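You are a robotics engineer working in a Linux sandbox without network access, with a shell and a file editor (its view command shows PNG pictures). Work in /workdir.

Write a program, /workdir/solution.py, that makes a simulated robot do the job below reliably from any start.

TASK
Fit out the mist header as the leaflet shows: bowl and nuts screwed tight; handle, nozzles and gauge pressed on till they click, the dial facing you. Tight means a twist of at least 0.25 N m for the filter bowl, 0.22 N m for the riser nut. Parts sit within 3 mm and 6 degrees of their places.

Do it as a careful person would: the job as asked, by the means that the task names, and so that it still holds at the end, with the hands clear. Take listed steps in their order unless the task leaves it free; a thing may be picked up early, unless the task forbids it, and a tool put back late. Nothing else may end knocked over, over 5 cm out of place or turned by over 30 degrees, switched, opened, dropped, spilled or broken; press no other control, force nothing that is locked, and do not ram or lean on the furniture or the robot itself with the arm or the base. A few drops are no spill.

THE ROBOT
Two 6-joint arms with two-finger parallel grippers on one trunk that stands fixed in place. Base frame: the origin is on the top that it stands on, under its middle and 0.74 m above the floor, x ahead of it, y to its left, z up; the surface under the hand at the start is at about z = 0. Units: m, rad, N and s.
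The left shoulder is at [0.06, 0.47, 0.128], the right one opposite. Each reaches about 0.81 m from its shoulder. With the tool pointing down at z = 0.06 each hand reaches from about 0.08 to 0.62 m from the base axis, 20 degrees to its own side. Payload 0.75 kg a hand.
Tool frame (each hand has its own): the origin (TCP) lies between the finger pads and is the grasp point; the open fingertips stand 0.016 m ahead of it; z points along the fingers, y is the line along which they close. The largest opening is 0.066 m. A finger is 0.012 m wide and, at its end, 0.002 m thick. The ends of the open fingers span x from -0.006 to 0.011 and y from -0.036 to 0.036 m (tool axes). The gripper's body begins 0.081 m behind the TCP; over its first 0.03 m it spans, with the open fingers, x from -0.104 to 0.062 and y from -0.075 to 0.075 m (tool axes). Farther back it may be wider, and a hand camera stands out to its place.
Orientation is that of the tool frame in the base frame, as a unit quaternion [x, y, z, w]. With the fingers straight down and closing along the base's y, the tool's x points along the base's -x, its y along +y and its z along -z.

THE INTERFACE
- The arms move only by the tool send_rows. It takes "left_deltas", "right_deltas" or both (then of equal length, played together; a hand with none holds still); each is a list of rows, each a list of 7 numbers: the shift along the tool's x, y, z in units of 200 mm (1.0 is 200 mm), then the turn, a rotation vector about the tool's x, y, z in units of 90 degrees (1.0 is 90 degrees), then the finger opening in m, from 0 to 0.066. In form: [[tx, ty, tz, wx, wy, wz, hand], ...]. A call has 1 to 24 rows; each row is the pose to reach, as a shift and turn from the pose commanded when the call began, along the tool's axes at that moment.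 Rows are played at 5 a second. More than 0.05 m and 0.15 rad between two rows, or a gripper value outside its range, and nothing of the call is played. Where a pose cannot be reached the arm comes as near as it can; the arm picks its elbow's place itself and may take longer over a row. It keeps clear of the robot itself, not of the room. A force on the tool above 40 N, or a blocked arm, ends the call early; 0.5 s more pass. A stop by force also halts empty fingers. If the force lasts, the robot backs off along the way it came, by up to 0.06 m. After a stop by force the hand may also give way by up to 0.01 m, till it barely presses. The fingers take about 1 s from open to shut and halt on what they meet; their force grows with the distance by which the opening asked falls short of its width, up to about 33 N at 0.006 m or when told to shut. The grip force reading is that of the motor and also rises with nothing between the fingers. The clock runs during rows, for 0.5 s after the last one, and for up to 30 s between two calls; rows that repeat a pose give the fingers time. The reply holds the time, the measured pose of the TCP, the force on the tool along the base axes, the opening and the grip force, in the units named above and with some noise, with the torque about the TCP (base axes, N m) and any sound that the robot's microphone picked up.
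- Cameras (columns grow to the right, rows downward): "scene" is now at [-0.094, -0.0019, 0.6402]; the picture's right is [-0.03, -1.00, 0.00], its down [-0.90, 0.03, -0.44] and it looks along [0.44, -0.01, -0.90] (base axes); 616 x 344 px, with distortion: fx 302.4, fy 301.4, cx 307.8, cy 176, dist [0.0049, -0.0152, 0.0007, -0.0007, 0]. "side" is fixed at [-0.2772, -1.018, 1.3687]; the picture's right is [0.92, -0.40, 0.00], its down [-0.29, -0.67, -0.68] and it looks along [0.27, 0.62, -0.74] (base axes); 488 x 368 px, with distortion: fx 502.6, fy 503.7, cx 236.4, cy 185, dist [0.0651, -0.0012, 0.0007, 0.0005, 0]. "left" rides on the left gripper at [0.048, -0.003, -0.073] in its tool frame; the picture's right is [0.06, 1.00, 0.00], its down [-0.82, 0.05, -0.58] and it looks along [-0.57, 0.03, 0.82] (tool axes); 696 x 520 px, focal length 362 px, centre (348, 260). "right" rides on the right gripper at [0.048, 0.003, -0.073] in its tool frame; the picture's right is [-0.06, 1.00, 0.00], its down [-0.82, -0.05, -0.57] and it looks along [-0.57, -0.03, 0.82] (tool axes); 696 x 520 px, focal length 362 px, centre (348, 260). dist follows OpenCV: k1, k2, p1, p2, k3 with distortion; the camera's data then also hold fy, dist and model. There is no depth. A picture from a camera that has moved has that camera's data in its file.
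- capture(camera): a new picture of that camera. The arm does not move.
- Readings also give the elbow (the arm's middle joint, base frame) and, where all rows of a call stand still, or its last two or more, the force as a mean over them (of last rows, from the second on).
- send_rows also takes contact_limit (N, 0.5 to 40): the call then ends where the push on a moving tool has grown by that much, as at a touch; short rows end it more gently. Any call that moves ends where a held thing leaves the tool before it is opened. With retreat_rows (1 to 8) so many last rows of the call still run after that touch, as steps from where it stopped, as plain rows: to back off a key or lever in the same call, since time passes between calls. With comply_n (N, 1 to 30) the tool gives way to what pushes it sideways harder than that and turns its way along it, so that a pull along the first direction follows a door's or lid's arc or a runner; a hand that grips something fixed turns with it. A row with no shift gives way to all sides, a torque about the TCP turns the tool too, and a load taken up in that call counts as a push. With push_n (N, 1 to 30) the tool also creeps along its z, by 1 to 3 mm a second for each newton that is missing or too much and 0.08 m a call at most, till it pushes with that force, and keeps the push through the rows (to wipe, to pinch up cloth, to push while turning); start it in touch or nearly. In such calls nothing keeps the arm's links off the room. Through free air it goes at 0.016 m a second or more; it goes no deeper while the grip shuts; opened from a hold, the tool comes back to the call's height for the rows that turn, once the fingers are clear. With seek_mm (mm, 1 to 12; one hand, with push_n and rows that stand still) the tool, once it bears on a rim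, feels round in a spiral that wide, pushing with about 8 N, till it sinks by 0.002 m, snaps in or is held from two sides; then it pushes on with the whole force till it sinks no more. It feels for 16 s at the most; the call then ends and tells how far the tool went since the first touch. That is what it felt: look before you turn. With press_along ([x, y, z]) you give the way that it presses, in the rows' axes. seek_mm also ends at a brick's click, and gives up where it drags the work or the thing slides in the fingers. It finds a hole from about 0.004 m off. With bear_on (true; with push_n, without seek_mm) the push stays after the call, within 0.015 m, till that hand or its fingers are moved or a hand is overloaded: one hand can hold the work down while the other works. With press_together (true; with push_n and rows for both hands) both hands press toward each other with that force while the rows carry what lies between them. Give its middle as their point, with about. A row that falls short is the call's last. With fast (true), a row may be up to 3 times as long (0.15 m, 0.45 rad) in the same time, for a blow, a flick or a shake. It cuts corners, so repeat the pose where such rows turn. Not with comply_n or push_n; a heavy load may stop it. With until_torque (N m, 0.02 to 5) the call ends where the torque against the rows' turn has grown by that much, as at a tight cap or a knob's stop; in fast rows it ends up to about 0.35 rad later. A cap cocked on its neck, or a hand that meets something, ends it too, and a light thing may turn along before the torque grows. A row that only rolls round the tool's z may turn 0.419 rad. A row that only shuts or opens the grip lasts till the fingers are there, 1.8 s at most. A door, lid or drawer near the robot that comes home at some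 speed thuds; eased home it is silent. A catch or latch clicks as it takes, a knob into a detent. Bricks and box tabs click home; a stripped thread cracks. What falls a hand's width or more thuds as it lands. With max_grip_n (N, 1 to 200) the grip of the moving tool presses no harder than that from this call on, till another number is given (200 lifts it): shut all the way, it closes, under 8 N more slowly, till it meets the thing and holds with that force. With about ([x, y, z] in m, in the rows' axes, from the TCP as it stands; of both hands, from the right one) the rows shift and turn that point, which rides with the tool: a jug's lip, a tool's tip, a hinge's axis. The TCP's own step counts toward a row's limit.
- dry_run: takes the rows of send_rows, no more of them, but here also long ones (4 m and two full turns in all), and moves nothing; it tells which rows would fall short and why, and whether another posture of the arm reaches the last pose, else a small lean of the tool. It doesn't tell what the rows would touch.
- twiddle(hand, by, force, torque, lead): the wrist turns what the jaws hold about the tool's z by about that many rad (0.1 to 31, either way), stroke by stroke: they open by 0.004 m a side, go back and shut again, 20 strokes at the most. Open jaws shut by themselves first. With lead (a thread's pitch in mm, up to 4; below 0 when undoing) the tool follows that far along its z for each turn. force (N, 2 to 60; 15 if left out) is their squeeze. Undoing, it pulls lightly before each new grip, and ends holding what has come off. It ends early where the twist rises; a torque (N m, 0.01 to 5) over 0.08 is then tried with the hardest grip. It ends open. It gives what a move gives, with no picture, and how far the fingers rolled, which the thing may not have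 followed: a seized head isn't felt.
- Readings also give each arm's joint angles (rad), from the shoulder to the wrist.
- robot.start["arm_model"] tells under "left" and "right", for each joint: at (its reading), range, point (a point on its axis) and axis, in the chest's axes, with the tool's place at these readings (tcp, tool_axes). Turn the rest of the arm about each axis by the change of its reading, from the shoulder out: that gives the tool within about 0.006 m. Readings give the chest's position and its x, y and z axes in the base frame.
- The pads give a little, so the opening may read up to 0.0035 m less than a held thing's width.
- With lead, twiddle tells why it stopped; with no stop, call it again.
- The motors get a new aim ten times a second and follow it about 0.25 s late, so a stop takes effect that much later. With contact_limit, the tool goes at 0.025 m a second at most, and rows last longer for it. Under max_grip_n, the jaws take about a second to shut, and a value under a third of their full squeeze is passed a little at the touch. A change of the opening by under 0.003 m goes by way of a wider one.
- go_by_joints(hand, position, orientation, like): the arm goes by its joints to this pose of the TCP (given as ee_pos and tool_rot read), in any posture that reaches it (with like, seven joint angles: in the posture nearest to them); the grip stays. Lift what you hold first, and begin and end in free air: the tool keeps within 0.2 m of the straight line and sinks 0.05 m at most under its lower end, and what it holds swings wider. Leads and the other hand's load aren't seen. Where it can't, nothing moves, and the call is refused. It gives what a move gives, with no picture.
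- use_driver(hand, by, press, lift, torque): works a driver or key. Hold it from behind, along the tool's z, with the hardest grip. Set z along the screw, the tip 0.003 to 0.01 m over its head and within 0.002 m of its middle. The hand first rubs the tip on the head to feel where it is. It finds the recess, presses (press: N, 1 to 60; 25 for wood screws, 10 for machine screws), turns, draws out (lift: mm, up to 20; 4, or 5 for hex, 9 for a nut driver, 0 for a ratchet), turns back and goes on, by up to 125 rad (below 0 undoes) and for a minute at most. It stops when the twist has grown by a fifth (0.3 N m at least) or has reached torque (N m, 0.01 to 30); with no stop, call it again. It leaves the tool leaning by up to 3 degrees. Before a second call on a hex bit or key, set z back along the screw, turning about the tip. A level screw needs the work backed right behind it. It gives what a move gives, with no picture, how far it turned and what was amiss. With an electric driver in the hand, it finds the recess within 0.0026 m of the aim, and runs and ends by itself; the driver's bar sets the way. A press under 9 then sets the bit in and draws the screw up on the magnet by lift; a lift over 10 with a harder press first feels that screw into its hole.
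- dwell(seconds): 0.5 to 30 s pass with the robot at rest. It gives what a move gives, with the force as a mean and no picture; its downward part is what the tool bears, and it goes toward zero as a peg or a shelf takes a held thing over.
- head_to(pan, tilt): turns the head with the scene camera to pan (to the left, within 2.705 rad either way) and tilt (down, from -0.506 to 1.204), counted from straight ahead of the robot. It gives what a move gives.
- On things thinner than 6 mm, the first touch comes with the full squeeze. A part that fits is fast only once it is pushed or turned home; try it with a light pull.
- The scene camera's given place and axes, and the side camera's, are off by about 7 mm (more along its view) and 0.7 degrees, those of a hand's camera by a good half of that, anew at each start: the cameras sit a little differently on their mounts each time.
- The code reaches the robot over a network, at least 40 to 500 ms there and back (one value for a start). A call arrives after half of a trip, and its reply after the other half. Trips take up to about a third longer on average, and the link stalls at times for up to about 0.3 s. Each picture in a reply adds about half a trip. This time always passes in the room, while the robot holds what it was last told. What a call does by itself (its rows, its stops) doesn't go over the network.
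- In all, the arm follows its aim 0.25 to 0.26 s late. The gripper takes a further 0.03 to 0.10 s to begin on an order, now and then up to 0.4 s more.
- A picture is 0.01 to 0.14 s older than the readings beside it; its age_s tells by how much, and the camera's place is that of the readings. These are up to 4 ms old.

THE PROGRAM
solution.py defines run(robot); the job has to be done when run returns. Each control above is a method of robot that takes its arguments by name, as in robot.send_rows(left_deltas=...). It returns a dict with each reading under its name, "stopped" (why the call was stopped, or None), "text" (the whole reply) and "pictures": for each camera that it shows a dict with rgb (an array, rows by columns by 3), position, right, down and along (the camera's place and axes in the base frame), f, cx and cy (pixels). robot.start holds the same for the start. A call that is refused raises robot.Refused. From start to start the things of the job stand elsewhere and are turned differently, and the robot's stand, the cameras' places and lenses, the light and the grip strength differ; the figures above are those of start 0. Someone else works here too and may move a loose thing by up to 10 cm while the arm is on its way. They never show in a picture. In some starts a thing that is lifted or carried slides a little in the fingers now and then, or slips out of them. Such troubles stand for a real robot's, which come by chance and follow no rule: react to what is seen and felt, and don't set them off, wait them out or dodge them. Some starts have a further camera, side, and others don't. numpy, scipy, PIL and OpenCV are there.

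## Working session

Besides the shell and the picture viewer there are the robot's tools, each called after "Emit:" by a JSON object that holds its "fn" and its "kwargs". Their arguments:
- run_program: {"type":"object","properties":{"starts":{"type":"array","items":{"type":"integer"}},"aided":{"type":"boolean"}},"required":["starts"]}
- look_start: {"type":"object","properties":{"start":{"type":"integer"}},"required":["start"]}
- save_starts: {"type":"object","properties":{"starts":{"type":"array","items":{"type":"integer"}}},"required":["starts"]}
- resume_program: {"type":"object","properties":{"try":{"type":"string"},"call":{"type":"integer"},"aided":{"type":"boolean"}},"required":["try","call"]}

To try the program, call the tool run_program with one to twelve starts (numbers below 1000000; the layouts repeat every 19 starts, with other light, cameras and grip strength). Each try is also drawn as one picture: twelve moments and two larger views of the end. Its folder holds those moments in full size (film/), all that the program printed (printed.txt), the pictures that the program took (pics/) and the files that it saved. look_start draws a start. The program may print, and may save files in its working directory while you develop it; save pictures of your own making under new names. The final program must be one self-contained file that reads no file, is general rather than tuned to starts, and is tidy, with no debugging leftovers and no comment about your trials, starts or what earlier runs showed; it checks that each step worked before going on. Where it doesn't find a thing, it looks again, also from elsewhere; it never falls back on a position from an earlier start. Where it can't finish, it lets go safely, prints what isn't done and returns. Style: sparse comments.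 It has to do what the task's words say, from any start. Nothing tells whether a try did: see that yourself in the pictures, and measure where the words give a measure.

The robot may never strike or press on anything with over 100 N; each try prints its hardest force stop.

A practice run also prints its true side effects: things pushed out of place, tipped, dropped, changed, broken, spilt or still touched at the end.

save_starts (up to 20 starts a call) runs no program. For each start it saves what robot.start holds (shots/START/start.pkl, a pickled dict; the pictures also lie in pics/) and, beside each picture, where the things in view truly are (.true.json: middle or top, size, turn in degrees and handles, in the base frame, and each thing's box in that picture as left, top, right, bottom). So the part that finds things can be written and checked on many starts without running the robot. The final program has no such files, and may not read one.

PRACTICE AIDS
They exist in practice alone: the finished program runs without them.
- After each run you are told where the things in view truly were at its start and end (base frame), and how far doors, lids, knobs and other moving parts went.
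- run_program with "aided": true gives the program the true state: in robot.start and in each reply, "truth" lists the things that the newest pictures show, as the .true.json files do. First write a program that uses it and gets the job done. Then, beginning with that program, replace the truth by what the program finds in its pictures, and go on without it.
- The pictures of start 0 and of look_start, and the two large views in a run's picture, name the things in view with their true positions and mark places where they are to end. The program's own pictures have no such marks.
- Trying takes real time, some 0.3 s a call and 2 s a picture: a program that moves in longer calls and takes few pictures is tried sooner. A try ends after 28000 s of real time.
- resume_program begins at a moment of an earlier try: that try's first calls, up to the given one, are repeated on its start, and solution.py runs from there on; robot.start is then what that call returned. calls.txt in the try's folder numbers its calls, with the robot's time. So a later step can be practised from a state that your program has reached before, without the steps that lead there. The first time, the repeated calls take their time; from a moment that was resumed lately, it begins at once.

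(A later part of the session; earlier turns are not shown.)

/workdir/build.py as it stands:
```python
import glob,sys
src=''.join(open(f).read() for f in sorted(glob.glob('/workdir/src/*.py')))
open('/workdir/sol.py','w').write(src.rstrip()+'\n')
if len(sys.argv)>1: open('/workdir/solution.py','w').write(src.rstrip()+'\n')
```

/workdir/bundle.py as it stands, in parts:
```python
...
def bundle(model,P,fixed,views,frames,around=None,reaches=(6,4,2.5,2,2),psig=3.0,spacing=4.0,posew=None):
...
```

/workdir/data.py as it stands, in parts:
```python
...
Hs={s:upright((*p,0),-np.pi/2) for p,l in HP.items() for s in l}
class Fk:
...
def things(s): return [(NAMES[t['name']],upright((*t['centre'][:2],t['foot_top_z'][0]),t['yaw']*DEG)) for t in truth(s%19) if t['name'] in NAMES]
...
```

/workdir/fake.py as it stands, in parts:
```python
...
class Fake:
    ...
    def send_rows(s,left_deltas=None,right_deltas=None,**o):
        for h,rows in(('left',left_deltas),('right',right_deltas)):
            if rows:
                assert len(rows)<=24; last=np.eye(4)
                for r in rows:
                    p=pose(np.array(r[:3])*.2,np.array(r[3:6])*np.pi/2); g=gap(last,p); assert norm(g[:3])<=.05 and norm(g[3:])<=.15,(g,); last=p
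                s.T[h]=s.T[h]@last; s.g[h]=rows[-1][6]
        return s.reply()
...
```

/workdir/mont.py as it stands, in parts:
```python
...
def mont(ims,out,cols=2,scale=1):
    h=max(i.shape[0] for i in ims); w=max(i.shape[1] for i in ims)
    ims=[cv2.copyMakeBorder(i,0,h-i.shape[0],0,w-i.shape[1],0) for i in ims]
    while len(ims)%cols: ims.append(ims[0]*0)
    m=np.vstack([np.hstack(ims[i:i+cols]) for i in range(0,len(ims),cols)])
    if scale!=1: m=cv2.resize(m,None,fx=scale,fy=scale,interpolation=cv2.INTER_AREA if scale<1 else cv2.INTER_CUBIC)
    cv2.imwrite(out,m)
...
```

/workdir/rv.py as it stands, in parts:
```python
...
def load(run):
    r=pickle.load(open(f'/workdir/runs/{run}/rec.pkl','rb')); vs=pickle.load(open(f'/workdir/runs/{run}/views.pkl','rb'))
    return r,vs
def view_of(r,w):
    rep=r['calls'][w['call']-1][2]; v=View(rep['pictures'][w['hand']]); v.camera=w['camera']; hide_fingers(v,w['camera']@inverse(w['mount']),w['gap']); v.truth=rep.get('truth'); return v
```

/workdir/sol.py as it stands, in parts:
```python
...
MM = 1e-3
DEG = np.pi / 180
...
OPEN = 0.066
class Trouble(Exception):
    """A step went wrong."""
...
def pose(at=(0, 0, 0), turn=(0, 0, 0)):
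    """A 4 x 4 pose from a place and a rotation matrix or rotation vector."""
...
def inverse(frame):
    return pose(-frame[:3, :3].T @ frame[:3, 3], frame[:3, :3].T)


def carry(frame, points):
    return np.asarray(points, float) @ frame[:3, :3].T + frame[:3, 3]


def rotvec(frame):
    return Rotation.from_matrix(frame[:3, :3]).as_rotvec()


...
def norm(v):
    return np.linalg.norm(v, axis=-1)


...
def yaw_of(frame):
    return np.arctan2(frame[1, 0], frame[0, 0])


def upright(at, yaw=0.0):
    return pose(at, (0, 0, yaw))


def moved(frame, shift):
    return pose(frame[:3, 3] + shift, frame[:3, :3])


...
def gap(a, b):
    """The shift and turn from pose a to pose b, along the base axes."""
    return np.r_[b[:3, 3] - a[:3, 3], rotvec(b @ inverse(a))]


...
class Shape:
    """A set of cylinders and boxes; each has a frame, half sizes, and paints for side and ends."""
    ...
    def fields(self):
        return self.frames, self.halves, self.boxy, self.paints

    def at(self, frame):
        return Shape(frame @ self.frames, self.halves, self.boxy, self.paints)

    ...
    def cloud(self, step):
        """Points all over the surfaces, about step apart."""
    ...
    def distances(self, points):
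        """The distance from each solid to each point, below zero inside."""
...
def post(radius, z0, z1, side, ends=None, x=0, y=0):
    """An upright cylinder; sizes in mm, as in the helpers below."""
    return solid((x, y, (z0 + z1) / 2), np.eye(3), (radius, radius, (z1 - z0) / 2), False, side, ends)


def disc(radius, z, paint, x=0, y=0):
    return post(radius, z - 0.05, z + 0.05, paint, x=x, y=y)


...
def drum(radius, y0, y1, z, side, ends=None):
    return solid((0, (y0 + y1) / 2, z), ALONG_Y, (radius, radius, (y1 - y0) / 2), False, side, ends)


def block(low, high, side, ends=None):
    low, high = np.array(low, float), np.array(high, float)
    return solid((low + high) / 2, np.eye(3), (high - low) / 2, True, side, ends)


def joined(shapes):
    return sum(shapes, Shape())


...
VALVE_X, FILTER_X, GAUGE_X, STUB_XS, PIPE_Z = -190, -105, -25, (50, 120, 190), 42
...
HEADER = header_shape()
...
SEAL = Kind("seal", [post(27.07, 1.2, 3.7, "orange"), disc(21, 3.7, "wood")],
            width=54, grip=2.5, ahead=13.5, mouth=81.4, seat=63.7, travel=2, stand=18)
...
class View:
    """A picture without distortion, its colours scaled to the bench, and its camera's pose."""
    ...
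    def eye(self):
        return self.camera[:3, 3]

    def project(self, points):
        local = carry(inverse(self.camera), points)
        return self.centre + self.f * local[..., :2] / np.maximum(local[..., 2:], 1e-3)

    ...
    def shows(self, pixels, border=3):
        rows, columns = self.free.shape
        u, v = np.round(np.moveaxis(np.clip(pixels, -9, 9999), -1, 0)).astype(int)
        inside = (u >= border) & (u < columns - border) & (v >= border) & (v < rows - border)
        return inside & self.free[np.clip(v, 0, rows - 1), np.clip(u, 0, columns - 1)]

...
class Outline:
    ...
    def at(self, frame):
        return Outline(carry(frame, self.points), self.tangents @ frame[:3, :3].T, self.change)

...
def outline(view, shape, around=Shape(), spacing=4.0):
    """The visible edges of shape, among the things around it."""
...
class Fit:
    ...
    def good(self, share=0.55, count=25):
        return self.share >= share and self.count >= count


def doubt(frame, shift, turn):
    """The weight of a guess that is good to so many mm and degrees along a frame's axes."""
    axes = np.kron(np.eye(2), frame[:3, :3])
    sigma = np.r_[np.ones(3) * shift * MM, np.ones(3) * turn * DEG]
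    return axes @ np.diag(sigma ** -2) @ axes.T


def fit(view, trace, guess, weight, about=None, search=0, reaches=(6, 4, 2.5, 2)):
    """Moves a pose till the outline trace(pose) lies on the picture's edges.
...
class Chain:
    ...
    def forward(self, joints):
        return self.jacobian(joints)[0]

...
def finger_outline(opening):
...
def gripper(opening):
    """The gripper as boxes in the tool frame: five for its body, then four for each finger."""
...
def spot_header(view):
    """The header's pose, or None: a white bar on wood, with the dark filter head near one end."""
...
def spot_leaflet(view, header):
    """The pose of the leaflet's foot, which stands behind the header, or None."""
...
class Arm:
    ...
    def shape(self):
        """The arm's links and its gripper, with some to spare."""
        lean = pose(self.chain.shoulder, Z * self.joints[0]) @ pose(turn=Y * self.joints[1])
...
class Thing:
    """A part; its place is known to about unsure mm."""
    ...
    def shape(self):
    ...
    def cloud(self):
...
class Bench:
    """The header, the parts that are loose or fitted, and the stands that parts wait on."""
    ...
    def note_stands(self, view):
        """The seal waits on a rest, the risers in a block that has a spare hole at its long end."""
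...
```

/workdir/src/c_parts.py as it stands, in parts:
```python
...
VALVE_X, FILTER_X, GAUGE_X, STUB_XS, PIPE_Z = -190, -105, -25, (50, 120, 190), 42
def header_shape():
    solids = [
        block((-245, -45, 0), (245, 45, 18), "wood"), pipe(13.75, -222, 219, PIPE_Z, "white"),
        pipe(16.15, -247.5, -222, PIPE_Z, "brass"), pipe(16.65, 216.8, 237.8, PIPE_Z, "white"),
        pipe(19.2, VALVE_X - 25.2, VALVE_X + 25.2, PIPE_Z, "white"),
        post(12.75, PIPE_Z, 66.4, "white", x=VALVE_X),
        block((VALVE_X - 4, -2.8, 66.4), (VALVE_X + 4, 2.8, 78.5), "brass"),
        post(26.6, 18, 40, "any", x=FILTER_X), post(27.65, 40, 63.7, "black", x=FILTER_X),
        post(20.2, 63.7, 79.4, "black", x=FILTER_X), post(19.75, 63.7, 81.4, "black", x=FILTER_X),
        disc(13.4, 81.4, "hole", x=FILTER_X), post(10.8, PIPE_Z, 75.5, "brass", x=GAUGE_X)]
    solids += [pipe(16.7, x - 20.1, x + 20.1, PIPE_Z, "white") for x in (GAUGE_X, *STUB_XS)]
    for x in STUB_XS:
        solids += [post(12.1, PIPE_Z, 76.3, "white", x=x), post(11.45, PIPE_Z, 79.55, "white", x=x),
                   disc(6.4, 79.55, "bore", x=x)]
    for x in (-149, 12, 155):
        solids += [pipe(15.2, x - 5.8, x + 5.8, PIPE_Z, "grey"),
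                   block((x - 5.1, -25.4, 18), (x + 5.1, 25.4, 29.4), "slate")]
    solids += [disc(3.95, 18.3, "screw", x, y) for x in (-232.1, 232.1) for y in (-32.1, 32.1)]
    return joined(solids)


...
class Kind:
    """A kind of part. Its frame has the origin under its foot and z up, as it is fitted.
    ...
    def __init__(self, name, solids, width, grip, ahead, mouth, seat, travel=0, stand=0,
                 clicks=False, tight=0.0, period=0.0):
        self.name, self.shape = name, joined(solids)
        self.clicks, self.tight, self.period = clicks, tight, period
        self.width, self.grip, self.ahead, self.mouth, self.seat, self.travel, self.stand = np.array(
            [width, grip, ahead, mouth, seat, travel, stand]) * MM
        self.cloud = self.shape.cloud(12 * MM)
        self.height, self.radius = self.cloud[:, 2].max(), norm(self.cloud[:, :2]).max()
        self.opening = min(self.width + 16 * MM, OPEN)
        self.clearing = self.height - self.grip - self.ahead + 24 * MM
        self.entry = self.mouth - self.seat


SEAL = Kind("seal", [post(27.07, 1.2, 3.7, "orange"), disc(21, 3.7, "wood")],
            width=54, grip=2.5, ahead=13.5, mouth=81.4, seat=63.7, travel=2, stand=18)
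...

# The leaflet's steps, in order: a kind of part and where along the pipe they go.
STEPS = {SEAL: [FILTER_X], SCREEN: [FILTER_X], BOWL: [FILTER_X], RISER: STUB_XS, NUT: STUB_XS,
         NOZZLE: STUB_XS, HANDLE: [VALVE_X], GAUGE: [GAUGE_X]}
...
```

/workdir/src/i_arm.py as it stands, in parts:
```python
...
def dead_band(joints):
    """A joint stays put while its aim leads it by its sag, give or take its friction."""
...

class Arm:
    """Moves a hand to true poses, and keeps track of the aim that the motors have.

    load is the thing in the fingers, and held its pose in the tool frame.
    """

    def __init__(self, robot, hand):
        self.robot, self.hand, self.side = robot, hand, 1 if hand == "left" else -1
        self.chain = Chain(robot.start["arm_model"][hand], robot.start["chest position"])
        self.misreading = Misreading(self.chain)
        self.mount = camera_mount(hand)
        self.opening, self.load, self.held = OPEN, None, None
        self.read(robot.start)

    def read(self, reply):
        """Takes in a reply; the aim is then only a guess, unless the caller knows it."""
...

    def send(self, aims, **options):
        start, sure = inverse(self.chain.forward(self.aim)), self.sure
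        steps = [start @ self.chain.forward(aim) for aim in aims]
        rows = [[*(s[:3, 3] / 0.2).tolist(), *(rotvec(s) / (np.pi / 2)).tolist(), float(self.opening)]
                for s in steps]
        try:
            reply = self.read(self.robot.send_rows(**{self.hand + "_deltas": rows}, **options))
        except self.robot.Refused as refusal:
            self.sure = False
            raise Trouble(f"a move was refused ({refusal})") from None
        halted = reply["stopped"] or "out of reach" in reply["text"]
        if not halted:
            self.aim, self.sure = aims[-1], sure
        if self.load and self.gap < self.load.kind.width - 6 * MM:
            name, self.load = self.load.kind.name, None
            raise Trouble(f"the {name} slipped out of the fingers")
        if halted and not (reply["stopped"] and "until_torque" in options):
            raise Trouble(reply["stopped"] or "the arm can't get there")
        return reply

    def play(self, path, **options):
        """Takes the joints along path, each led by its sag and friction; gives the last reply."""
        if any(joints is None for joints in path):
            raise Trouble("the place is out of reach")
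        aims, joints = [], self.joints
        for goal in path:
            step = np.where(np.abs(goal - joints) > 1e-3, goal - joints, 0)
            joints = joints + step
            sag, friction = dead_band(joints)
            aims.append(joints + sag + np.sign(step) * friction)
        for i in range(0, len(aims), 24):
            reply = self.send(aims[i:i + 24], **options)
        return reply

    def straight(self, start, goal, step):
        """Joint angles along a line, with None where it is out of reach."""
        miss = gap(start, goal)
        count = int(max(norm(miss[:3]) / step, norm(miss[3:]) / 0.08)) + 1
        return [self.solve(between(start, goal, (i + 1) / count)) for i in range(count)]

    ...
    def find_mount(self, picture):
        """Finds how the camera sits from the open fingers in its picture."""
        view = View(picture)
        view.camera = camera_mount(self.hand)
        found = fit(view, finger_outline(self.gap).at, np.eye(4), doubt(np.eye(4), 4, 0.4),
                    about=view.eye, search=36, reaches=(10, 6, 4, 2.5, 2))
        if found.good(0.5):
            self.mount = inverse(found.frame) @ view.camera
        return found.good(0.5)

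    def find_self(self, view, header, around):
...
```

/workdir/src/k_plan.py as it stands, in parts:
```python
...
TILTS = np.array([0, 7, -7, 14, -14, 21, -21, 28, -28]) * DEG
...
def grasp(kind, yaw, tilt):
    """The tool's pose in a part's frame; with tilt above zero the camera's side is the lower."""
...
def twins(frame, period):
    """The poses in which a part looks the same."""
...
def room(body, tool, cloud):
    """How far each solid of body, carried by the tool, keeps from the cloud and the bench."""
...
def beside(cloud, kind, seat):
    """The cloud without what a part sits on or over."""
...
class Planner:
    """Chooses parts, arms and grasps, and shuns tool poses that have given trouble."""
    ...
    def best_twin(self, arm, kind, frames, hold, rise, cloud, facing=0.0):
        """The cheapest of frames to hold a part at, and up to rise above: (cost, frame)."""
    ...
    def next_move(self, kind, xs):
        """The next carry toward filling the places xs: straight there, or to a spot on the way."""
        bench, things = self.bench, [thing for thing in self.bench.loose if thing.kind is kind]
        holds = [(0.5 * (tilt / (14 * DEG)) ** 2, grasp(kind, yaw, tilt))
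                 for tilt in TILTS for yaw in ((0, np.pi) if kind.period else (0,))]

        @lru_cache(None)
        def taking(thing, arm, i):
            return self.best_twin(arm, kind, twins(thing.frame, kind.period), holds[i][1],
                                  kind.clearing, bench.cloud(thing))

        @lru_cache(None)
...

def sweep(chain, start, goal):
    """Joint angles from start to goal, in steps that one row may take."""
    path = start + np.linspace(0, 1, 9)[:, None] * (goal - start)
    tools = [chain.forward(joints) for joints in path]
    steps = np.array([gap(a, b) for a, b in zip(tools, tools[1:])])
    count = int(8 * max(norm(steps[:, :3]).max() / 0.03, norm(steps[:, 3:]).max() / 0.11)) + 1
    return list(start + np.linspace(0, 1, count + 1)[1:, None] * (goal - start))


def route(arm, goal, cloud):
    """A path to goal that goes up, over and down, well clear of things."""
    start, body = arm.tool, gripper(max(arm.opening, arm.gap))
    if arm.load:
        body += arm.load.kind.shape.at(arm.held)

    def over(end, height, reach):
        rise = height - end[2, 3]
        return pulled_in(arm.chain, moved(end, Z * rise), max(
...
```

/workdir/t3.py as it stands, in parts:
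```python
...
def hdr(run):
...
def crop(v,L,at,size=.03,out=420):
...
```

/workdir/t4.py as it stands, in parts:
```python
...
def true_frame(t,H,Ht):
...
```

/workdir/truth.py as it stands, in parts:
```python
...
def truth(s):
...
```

```bash
cd /workdir && cat > cal3.py <<'E'
from t4 import *
from bundle import bundle
base=Shape(*[f[:11] for f in HEADER.fields()])+Shape(*[f[12:] for f in HEADER.fields()])
print(HEADER.halves[11]/MM,HEADER.frames[11][:3,3]/MM)
model=lambda p: base+joined([post(p['r'],p['zb'],p['z1'],'brass',x=GAUGE_X),post(p['r2'],p['z1'],p['zt'],'brass',x=GAUGE_X),post(p['rb'],PIPE_Z,p['zb'],'white',x=GAUGE_X),disc(p['rh'],p['zt'],'bore',x=GAUGE_X)])
P=dict(r=10.8,zb=62,z1=74.5,r2=10.2,zt=75.8,rb=13,rh=6.8); c=[]
for run in ('016_start10','016_start2','016_start6'):
    r,vs=load(run); H=hdr(run); at=carry(H,(GAUGE_X*MM,0,.07)); Ht=Hs[int(run.split('start')[1])%19]
    for w in vs:
        d=norm(w['camera'][:3,3]-at)
        if d<.24 and w['load']!='gauge':
            v=view_of(r,w)
            if v.shows(v.project(at),20): c.append((d,w['call'],v,H,joined(NAMES[u['name']].shape.at(true_frame(u,H,Ht)) for u in v.truth if u['name'] in NAMES)))
c.sort(key=lambda c:c[0]); c=c[:36]; print(len(c))
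P,fr=bundle(model,P,['z1'],[x[2] for x in c],[x[3] for x in c],[x[4] for x in c],spacing=2.5)
mont([lab(crop(x[2],[outline(x[2],model(P).at(f),x[4],spacing=2)],carry(f,(GAUGE_X*MM,0,.07)),.022),x[1]) for x,f in list(zip(c,fr))[::4][:8]],'view/a.png',4)
E
python3 cal3.py
```

```text
[13.4  13.4   0.05] [-105.     0.    81.4]
34
median 0.21497547006878567 share 0.8381276150627615
r=10.81 zb=60.22 r2=11.01 zt=75.44 rb=12.26 rh=6.49
```

View /workdir/view/a.png

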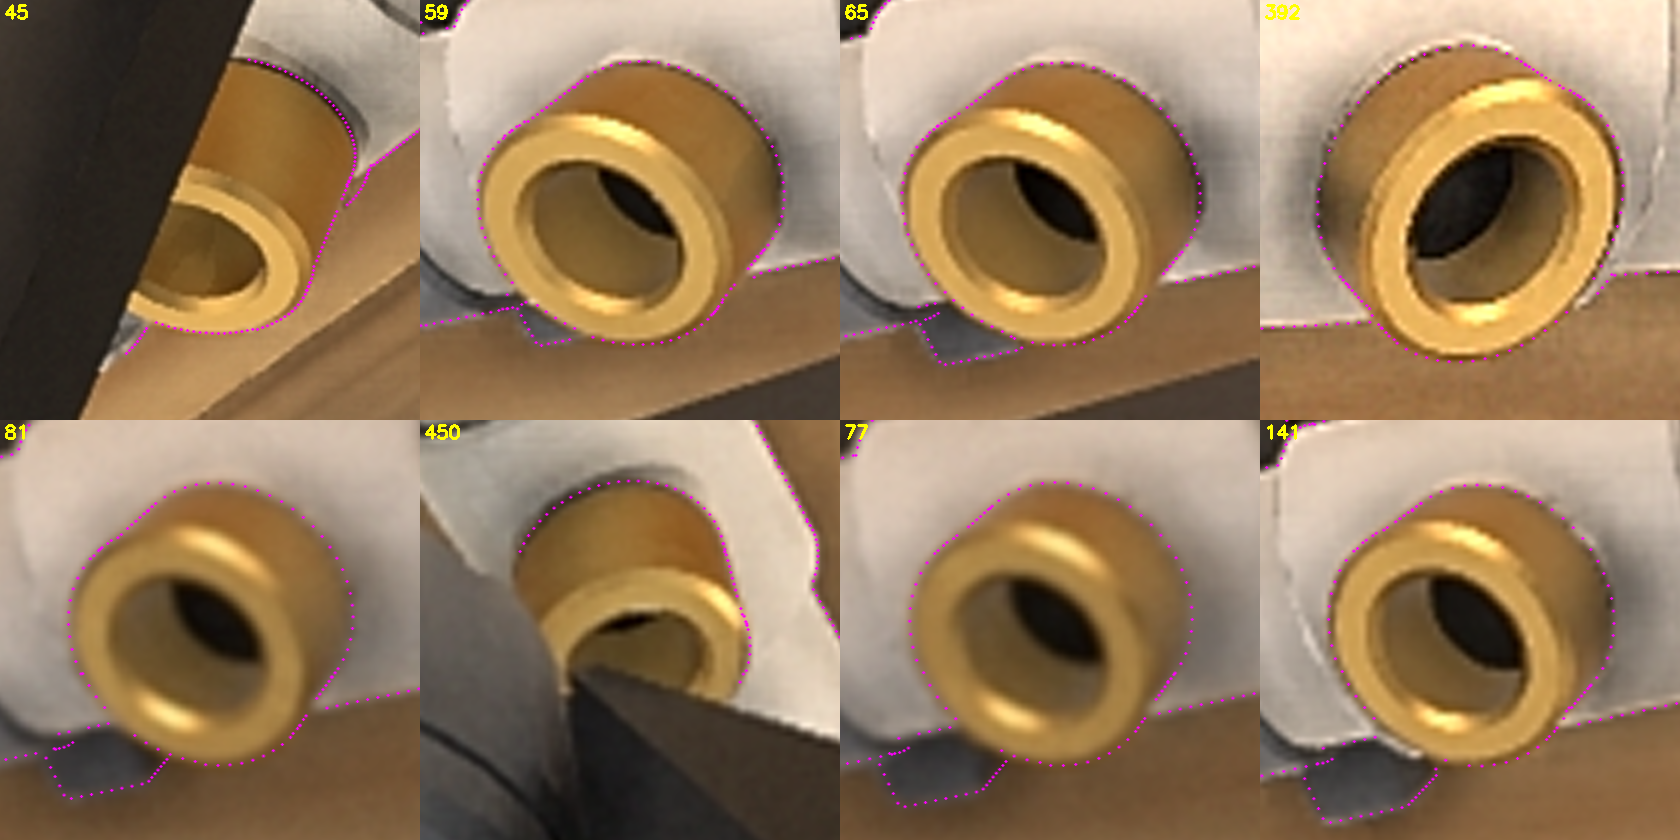

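View /workdir/view/GAUGE.png

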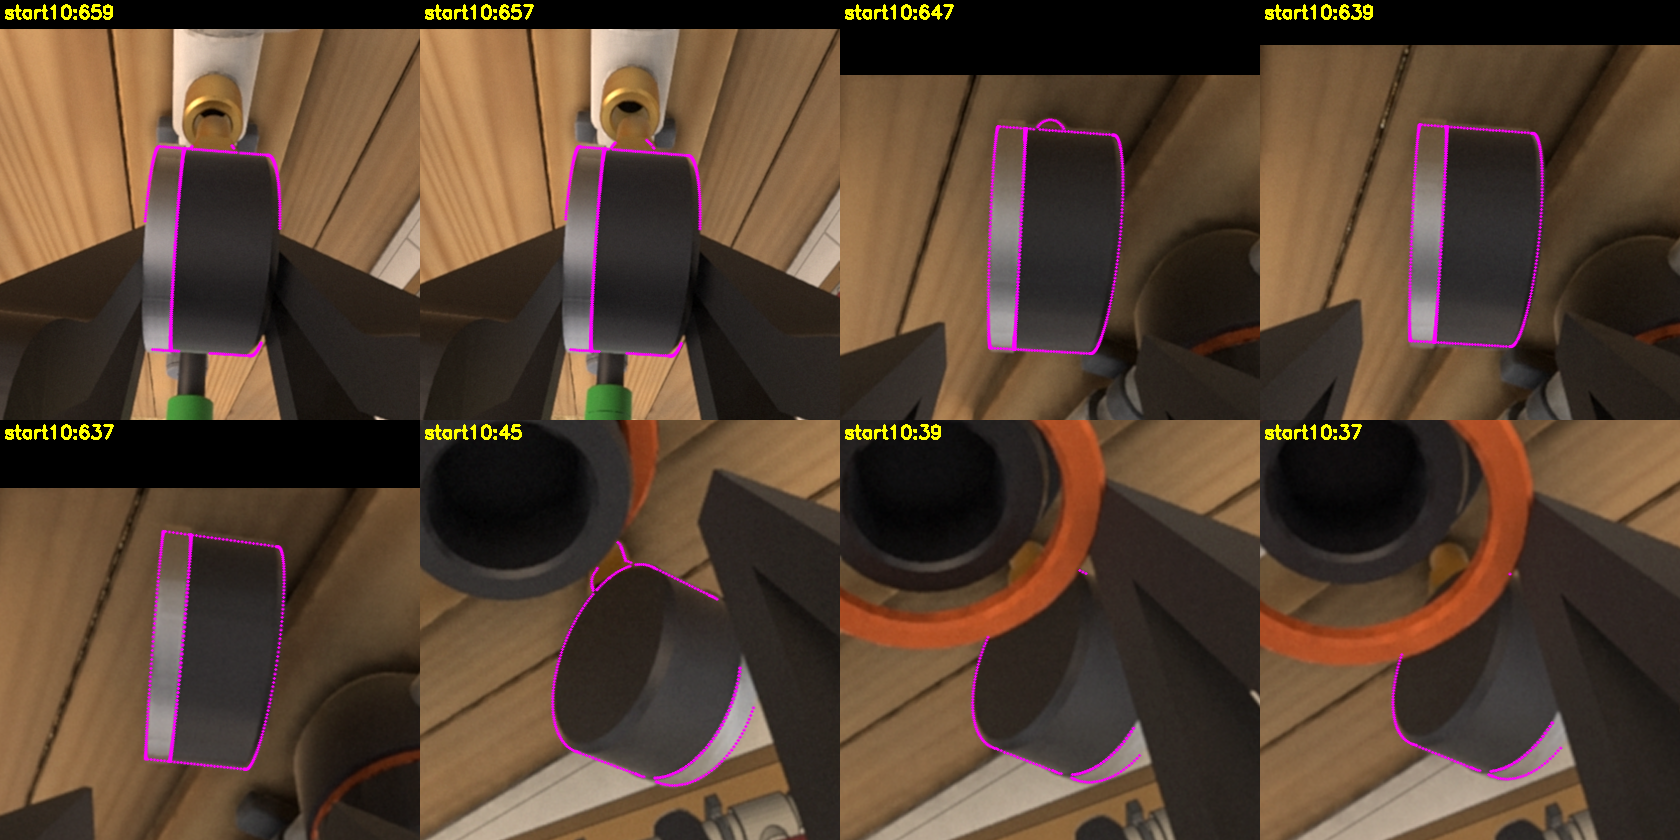

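```bash
cd /workdir && cp -r src src_v1 && python3 - <<'E'
import re
def sub(f,a,b):
    s=open('src/'+f).read(); assert s.count(a)==1,(f,a,s.count(a)); open('src/'+f,'w').write(s.replace(a,b))
sub('c_parts.py','''disc(13.4, 81.4, "hole", x=FILTER_X), post(10.8, PIPE_Z, 75.5, "brass", x=GAUGE_X)]''','''disc(13.4, 81.4, "hole", x=FILTER_X), post(12.3, PIPE_Z, 60.2, "white", x=GAUGE_X),
        post(10.8, 60.2, 75.5, "brass", x=GAUGE_X), disc(6.6, 75.5, "bore", x=GAUGE_X)]''')
s=open('src/c_parts.py').read()
a=s.index('SEAL = Kind'); b=s.index("# The leaflet's steps")
s=s[:a]+'''SEAL = Kind("seal", [post(26.95, 1.7, 4.3, "orange"), disc(21, 4.3, "wood")],
            width=54, grip=2.5, ahead=13.5, mouth=81.4, seat=63.7, travel=4, stand=18)
SCREEN = Kind("screen", [post(12.55, 1.5, 11.5, "blue"), post(12.05, 11.5, 69.1, "mesh"),
                         post(12.55, 69.1, 77, "blue"), disc(9.3, 77, "hole")],
              width=25, grip=66, ahead=5, mouth=81.4, seat=64, travel=1)
BOWL = Kind("bowl", [post(26.85, 1.4, 24.6, "black"), post(24.5, 24.6, 76.4, "glass"),
                     post(21, 76.4, 84.6, "glass")],
            width=49, grip=50, ahead=5, mouth=142, seat=69, travel=10, tight=0.25)
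RISER = Kind("riser", [post(5.9, 0, 14.9, "black"), post(11, 14.9, 17.8, "black"),
                       post(5.9, 17.8, 84.5, "black"), post(4.3, 84.5, 92.4, "black"),
                       post(3.05, 92.4, 95.2, "black")],
             width=12, grip=72, ahead=5, mouth=79.55, seat=66, travel=1, stand=8)
NUT = Kind("nut", [post(17.35, 1.6, 18, "grey"), post(16.9, 18, 19.4, "grey"), disc(6.6, 19.4, "hole")],
           width=35, grip=12, ahead=9, mouth=161, seat=69, travel=7.5, tight=0.22)
NOZZLE = Kind("nozzle", [post(9.33, 0.9, 18.6, "green"), post(1.6, 18.6, 29.7, "green"),
                         post(8.35, 29.7, 32.1, "green")],
              width=19, grip=12, ahead=8, mouth=161, seat=150.5, travel=7, clicks=True)
HANDLE = Kind("handle", [block((-29.7, -6.6, 1), (29.7, 6.6, 20), "red")],
              width=14, grip=13, ahead=10, mouth=78.5, seat=66, travel=6, clicks=True, period=np.pi)
GAUGE = Kind("gauge", [drum(24.55, -7.6, 11.3, 55.3, "black"), drum(25, -13.3, -7.6, 55.3, "steel"),
                       drum(22.85, -13.4, -13.3, 55.3, "white"), post(5.1, 0, 15.8, "brass"),
                       post(8.2, 15.8, 24, "brass"), post(5, 24, 54, "brass")],
             width=24.5, grip=59, ahead=6, mouth=75.5, seat=60, travel=7, clicks=True, period=2 * np.pi,
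             tilt=21)

'''+s[b:]
s=s.replace("clicks=False, tight=0.0, period=0.0):","clicks=False, tight=0.0, period=0.0, tilt=0):").replace("self.clicks, self.tight, self.period = clicks, tight, period","self.clicks, self.tight, self.period, self.tilt = clicks, tight, period, tilt * DEG")
open('src/c_parts.py','w').write(s)
sub('k_plan.py','holds = [(0.5 * (tilt / (14 * DEG)) ** 2, grasp','holds = [(0.5 * ((tilt - kind.tilt) / (14 * DEG)) ** 2, grasp')
sub('i_arm.py','''        found = fit(view, finger_outline(self.gap).at, np.eye(4), doubt(np.eye(4), 4, 0.4),
                    about=view.eye, search=36, reaches=(10, 6, 4, 2.5, 2))
        if found.good(0.5):
            self.mount = inverse(found.frame) @ view.camera
        return found.good(0.5)
''','''        found = max((fit(view, finger_outline(self.gap).at, pose(view.camera[:3, 2] * depth * MM),
                         doubt(np.eye(4), 6, 0.4), view.eye, 45, (10, 6, 4, 2.5, 2))
                     for depth in range(-12, 13, 3)), key=lambda option: option.share)
        if found.good(0.8):
            self.mount = inverse(found.frame) @ view.camera
        return found.good(0.8)
''')
s=open('src/i_arm.py').read()
a=s.index('    def send(self'); b=s.index('    def straight(')
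s=s[:a]+'''    def send(self, aims, **options):
        start, sure = inverse(self.chain.forward(self.aim)), self.sure
        steps = [start @ self.chain.forward(aim) for aim in aims]
        rows = [[*(s[:3, 3] / 0.2).tolist(), *(rotvec(s) / (np.pi / 2)).tolist(), float(self.opening)]
                for s in steps]
        try:
            reply = self.read(self.robot.send_rows(**{self.hand + "_deltas": rows}, **options))
        except self.robot.Refused as refusal:
            self.sure = False
            raise Trouble(f"a move was refused ({refusal})") from None
        self.clicked |= any(sound in reply["text"] for sound in ("heard: snap", "heard: click"))
        halted = reply["stopped"] or "out of reach" in reply["text"]
        if not halted:
            self.aim, self.sure = aims[-1], sure
        if self.load and self.gap < self.load.kind.width - 6 * MM:
            name, self.load = self.load.kind.name, None
            raise Trouble(f"the {name} slipped out of the fingers")
        if halted and not (reply["stopped"] and "until_torque" in options):
            raise Trouble(reply["stopped"] or "the arm can't get there")
        return reply

    def play(self, path, **options):
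        """Takes the joints along path, each led by its sag and friction; tells if it went all the way."""
        if any(joints is None for joints in path):
            raise Trouble("the place is out of reach")
        aims, joints = [self.aim], self.joints
        for goal in path:
            step = np.where(np.abs(goal - joints) > 1e-3, goal - joints, 0)
            joints = joints + step
            sag, friction = dead_band(joints)
            aims += sweep(self.chain, aims[-1], joints + sag + np.sign(step) * friction, 0.045, 0.14, 1)
        return not any(self.send(aims[i:i + 24], **options)["stopped"] for i in range(1, len(aims), 24))

'''+s[b:]
s=s.replace("self.opening, self.load, self.held = OPEN, None, None","self.opening, self.load, self.held, self.clicked = OPEN, None, None, False")
s=s.replace('''class Arm:
''','''def sweep(chain, start, goal, shift=0.03, turn=0.11, samples=8):
    """Joint angles from start to goal, in steps that shift and turn the tool by no more than that."""
    tools = [chain.forward(joints) for joints in np.linspace(start, goal, samples + 1)]
    steps = np.array([gap(a, b) for a, b in zip(tools, tools[1:])])
    count = int(samples * max(norm(steps[:, :3]).max() / shift, norm(steps[:, 3:]).max() / turn)) + 1
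    return list(np.linspace(start, goal, count + 1)[1:])


class Arm:
''')
open('src/i_arm.py','w').write(s)
s=open('src/k_plan.py').read()
a=s.index('def sweep('); b=s.index('def route(')
open('src/k_plan.py','w').write(s[:a]+s[b:])
E
python3 build.py; cat > t7.py <<'E'
from data import *
import sys
s=int(sys.argv[1]); K=globals()[sys.argv[2]]
st=pickle.load(open(f'shots/{s}/start.pkl','rb')); arms=[Arm(Fk(st),h) for h in('left','right')]; H=Hs[s]
v=View(st['pictures']['scene']); H2=spot_header(v); B=Bench(H,H@inverse(H2)@spot_leaflet(v,H2)); P=Planner(B,arms); B.loose=[Thing(k,f) for k,f in things(s)]
v.camera=H@inverse(H2)@v.camera; B.note_stands(v); print('header',H[:2,3],'leaflet',(H@inverse(H2)@spot_leaflet(v,H2))[:2,3])
for k,xs in STEPS.items():
    if k is K: break
    B.loose=[t for t in B.loose if t.kind is not k]; B.fitted+=[Thing(k,B.seat(k,x)) for x in xs]
def detail(arm,frames,hold,rise,cloud):
    c,f=P.best_twin(arm,K,frames,hold,rise,cloud)
    if f is None: return 'unreach'
    r=np.min([room(gripper(K.opening),moved(f@hold,u*Z),cloud) for u in (0,rise/2,rise)],0)
    return '%.1f(box%d %.0f)'%(c,r.argmin(),r.min()/MM)
for t in [t for t in B.loose if t.kind is K]:
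    print('take',t.frame[:2,3],'local',carry(inverse(H),t.frame[:3,3])[:2],'yaw %.0f'%(yaw_of(t.frame)/DEG))
    for arm in arms:
        for yaw in (0,np.pi) if K.period>4 else (0,): print('  ',arm.hand,*['%.0f:'%(tl/DEG)+detail(arm,twins(t.frame,K.period),grasp(K,yaw,tl),K.clearing,B.cloud(t)) for tl in sorted(TILTS)])
for x in STEPS[K]:
    seat=B.seat(K,x); print('fit',x)
    for arm in arms:
        for yaw in (0,np.pi) if K.period>4 else (0,): print('  ',arm.hand,*['%.0f:'%(tl/DEG)+detail(arm,twins(seat,K.period),grasp(K,yaw,tl),max(K.entry+12*MM,K.clearing),beside(B.cloud(),K,seat)) for tl in sorted(TILTS)])
E
python3 t7.py 3 NOZZLE; python3 t7.py 8 HANDLE; python3 t7.py 14 HANDLE;  python3 t7.py 9 HANDLE
```

```text
header [0.44 0.15] leaflet [0.6  0.15]
take [ 0.34 -0.15] local [ 0.3 -0.1] yaw 12
   left -28:39.9(box9 -4) -21:unreach -14:unreach -7:unreach 0:unreach 7:unreach 14:unreach 21:unreach 28:39.9(box10 -4)
   right -28:35.5(box10 -3) -21:36.9(box9 -4) -14:35.6(box10 -3) -7:37.7(box10 -4) 0:39.0(box9 -4) 7:37.6(box9 -4) 14:39.1(box9 -4) 21:37.7(box9 -4) 28:39.5(box10 -4)
take [ 0.32 -0.27] local [ 0.42 -0.12] yaw 128
   left -28:unreach -21:unreach -14:unreach -7:unreach 0:unreach 7:unreach 14:unreach 21:unreach 28:unreach
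   right -28:0.7(box11 6) -21:0.6(box11 6) -14:0.5(box11 7) -7:0.5(box11 7) 0:0.4(box11 8) 7:0.6(box11 7) 14:0.9(box11 6) 21:1.1(box11 5) 28:1.4(box11 4)
take [0.55 0.07] local [0.08 0.11] yaw 7
   left -28:2.0(box11 6) -21:2.1(box11 6) -14:1.2(box11 7) -7:unreach 0:unreach 7:unreach 14:1.3(box11 6) 21:1.0(box11 5) 28:1.9(box11 4)
   right -28:unreach -21:unreach -14:unreach -7:unreach 0:unreach 7:unreach 14:unreach 21:unreach 28:unreach
fit 50
   left -28:0.1(box12 50) -21:0.1(box7 27) -14:0.2(box11 56) -7:0.3(box7 34) 0:0.7(box7 54) 7:0.1(box8 40) 14:0.0(box10 42) 21:0.0(box12 43) 28:0.0(box10 36)
   right -28:unreach -21:unreach -14:unreach -7:unreach 0:unreach 7:unreach 14:unreach 21:unreach 28:unreach
fit 120
   left -28:0.2(box8 26) -21:0.3(box8 41) -14:0.7(box8 38) -7:unreach 0:unreach 7:unreach 14:0.7(box7 27) 21:0.1(box7 23) 28:0.0(box7 29)
   right -28:0.6(box5 34) -21:unreach -14:unreach -7:unreach 0:unreach 7:unreach 14:unreach 21:unreach 28:0.3(box8 29)
fit 190
   left -28:1.1(box6 34) -21:unreach -14:unreach -7:unreach 0:unreach 7:unreach 14:unreach 21:unreach 28:0.6(box7 29)
   right -28:0.2(box11 55) -21:0.2(box12 50) -14:0.4(box12 45) -7:unreach 0:unreach 7:unreach 14:0.3(box9 42) 21:0.0(box11 43) 28:0.0(box9 38)
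header [0.34 0.05] leaflet [ 0.49 -0.03]
take [0.41 0.11] local [-0.06  0.07] yaw -108
   left -28:40.9(box2 -13) -21:33.2(box2 -7) -14:33.1(box2 -7) -7:40.9(box0 -11) 0:40.9(box0 -10) 7:40.9(box0 -12) 14:29.8(box0 -5) 21:30.0(box5 -2) 28:36.4(box3 -4)
   right -28:41.3(box2 -13) -21:unreach -14:unreach -7:unreach 0:unreach 7:unreach 14:unreach 21:unreach 28:36.6(box3 -4)
fit -190
   left -28:0.1(box11 30) -21:0.1(box11 30) -14:0.2(box11 29) -7:0.1(box5 26) 0:0.1(box11 27) 7:0.1(box11 27) 14:0.1(box11 26) 21:0.1(box11 26) 28:0.1(box11 27)
   right -28:unreach -21:unreach -14:unreach -7:unreach 0:unreach 7:unreach 14:unreach 21:unreach 28:unreach
header [0.44 0.  ] leaflet [0.61 0.06]
take [0.45 0.28] local [-0.28  0.01] yaw -176
   left -28:75.2(box8 -7) -21:79.2(box8 -7) -14:85.2(box8 -8) -7:87.6(box8 -8) 0:97.2(box8 -8) 7:87.8(box7 -8) 14:79.4(box7 -7) 21:75.3(box7 -7) 28:53.9(box7 -6)
   right -28:unreach -21:unreach -14:unreach -7:unreach 0:unreach 7:unreach 14:unreach 21:unreach 28:unreach
fit -190
   left -28:0.1(box11 30) -21:0.1(box11 30) -14:0.2(box11 29) -7:0.1(box5 26) 0:0.0(box11 27) 7:0.0(box11 27) 14:0.1(box11 26) 21:0.1(box11 26) 28:0.1(box11 27)
   right -28:unreach -21:unreach -14:unreach -7:unreach 0:unreach 7:unreach 14:unreach 21:unreach 28:unreach
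header [0.44 0.  ] leaflet [ 0.61 -0.04]
take [0.54 0.12] local [-0.12  0.1 ] yaw -97
   left -28:0.7(box11 9) -21:0.8(box11 9) -14:2.5(box0 6) -7:25.8(box0 -0) 0:unreach 7:25.8(box0 -0) 14:2.2(box0 6) 21:0.7(box11 8) 28:0.7(box11 7)
   right -28:unreach -21:unreach -14:unreach -7:unreach 0:unreach 7:unreach 14:unreach 21:unreach 28:unreach
fit -190
   left -28:0.1(box11 30) -21:0.1(box11 30) -14:0.2(box11 29) -7:0.1(box5 26) 0:0.0(box11 27) 7:0.0(box11 27) 14:0.1(box11 26) 21:0.1(box11 26) 28:0.1(box11 27)
   right -28:unreach -21:unreach -14:unreach -7:unreach 0:unreach 7:unreach 14:unreach 21:unreach 28:unreach
```

```bash
cd /workdir && cat > t8.py <<'E'
from data import *
for s in range(19):
    T=truth(s); b=[t for t in T if t['name']=='fittings block']; r=[t for t in T if t['name']=='seal rest']
    R=np.array([t['centre'][:2] for t in T if t['name']=='riser'])
    o=''
    for bb in b+r:
        F=upright((*bb['centre'][:2],0),bb['yaw']*DEG); sh=block(-np.array(bb['size'])*500*(1,1,0),np.array(bb['size'])*(500,500,1000),'wood').at(F)
        near=sorted((round(float(sh.distances(f[:3,3][None]+[0,0,.005])[0,0]/MM)),k.name) for k,f in things(s) if k not in(RISER,SEAL))[:2]
        o+=f" {bb['name']} {bb['size']} {near}"
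        if bb in b: o+=str(np.round(carry(inverse(F),np.c_[R,R[:,0]*0])[:,:2].mean(0)/MM))
    print(s,o)
E
python3 t8.py; python3 - <<'E'
import cv2
a=[cv2.imread(f'/workdir/shots/{s}/pics/000_scene.png') for s in (3,8,14,9)]
import numpy as np
cv2.imwrite('/workdir/view/a.png',cv2.resize(np.vstack([np.hstack(a[:2]),np.hstack(a[2:])]),None,fx=1.5,fy=1.5,interpolation=cv2.INTER_CUBIC))
E
```

```text
0  fittings block [0.21, 0.06, 0.022] [(70, 'bowl'), (100, 'nut')][35. -0.] seal rest [0.08, 0.07, 0.018] [(95, 'handle'), (236, 'screen')]
1  fittings block [0.21, 0.06, 0.022] [(58, 'handle'), (117, 'nut')][35.  0.] seal rest [0.08, 0.07, 0.018] [(75, 'screen'), (83, 'bowl')]
2  fittings block [0.21, 0.06, 0.022] [(74, 'gauge'), (77, 'nozzle')][35.  1.]
3  fittings block [0.21, 0.06, 0.022] [(48, 'nozzle'), (65, 'nut')][35. -0.] seal rest [0.08, 0.07, 0.018] [(128, 'gauge'), (171, 'screen')]
4  fittings block [0.21, 0.06, 0.022] [(52, 'nut'), (147, 'nozzle')][36.  0.]
5  fittings block [0.21, 0.06, 0.022] [(86, 'nut'), (90, 'bowl')][35.  0.] seal rest [0.08, 0.07, 0.018] [(66, 'screen'), (69, 'handle')]
6  fittings block [0.21, 0.06, 0.022] [(66, 'nut'), (82, 'nozzle')][35. -0.]
7  fittings block [0.21, 0.06, 0.022] [(41, 'nut'), (46, 'nozzle')][35.  0.]
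8  fittings block [0.21, 0.06, 0.022] [(71, 'screen'), (103, 'nozzle')][35.  1.]
9  fittings block [0.21, 0.06, 0.022] [(80, 'nozzle'), (97, 'nut')][35. -0.] seal rest [0.08, 0.07, 0.018] [(67, 'screen'), (71, 'bowl')]
10  fittings block [0.21, 0.06, 0.022] [(66, 'handle'), (98, 'nozzle')][35. -1.] seal rest [0.08, 0.07, 0.018] [(48, 'screen'), (110, 'handle')]
11  fittings block [0.21, 0.06, 0.022] [(27, 'nozzle'), (52, 'nozzle')][35.  0.] seal rest [0.08, 0.07, 0.018] [(74, 'handle'), (77, 'bowl')]
12  fittings block [0.21, 0.06, 0.022] [(100, 'nut'), (116, 'screen')][35.  0.] seal rest [0.08, 0.07, 0.018] [(53, 'screen'), (209, 'handle')]
13  fittings block [0.21, 0.06, 0.022] [(51, 'nozzle'), (52, 'nozzle')][35.  0.] seal rest [0.08, 0.07, 0.018] [(123, 'gauge'), (178, 'handle')]
14  fittings block [0.21, 0.06, 0.022] [(41, 'nozzle'), (58, 'bowl')][35.  0.] seal rest [0.08, 0.07, 0.018] [(79, 'bowl'), (187, 'nut')]
15  fittings block [0.21, 0.06, 0.022] [(53, 'nut'), (74, 'nut')][35.  0.]
16  fittings block [0.21, 0.06, 0.022] [(39, 'nut'), (55, 'nozzle')][35. -0.]
17  fittings block [0.21, 0.06, 0.022] [(36, 'gauge'), (62, 'screen')][35.  0.]
18  fittings block [0.21, 0.06, 0.022] [(73, 'nozzle'), (118, 'nut')][35. -0.] seal rest [0.08, 0.07, 0.018] [(139, 'handle'), (167, 'screen')]
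```

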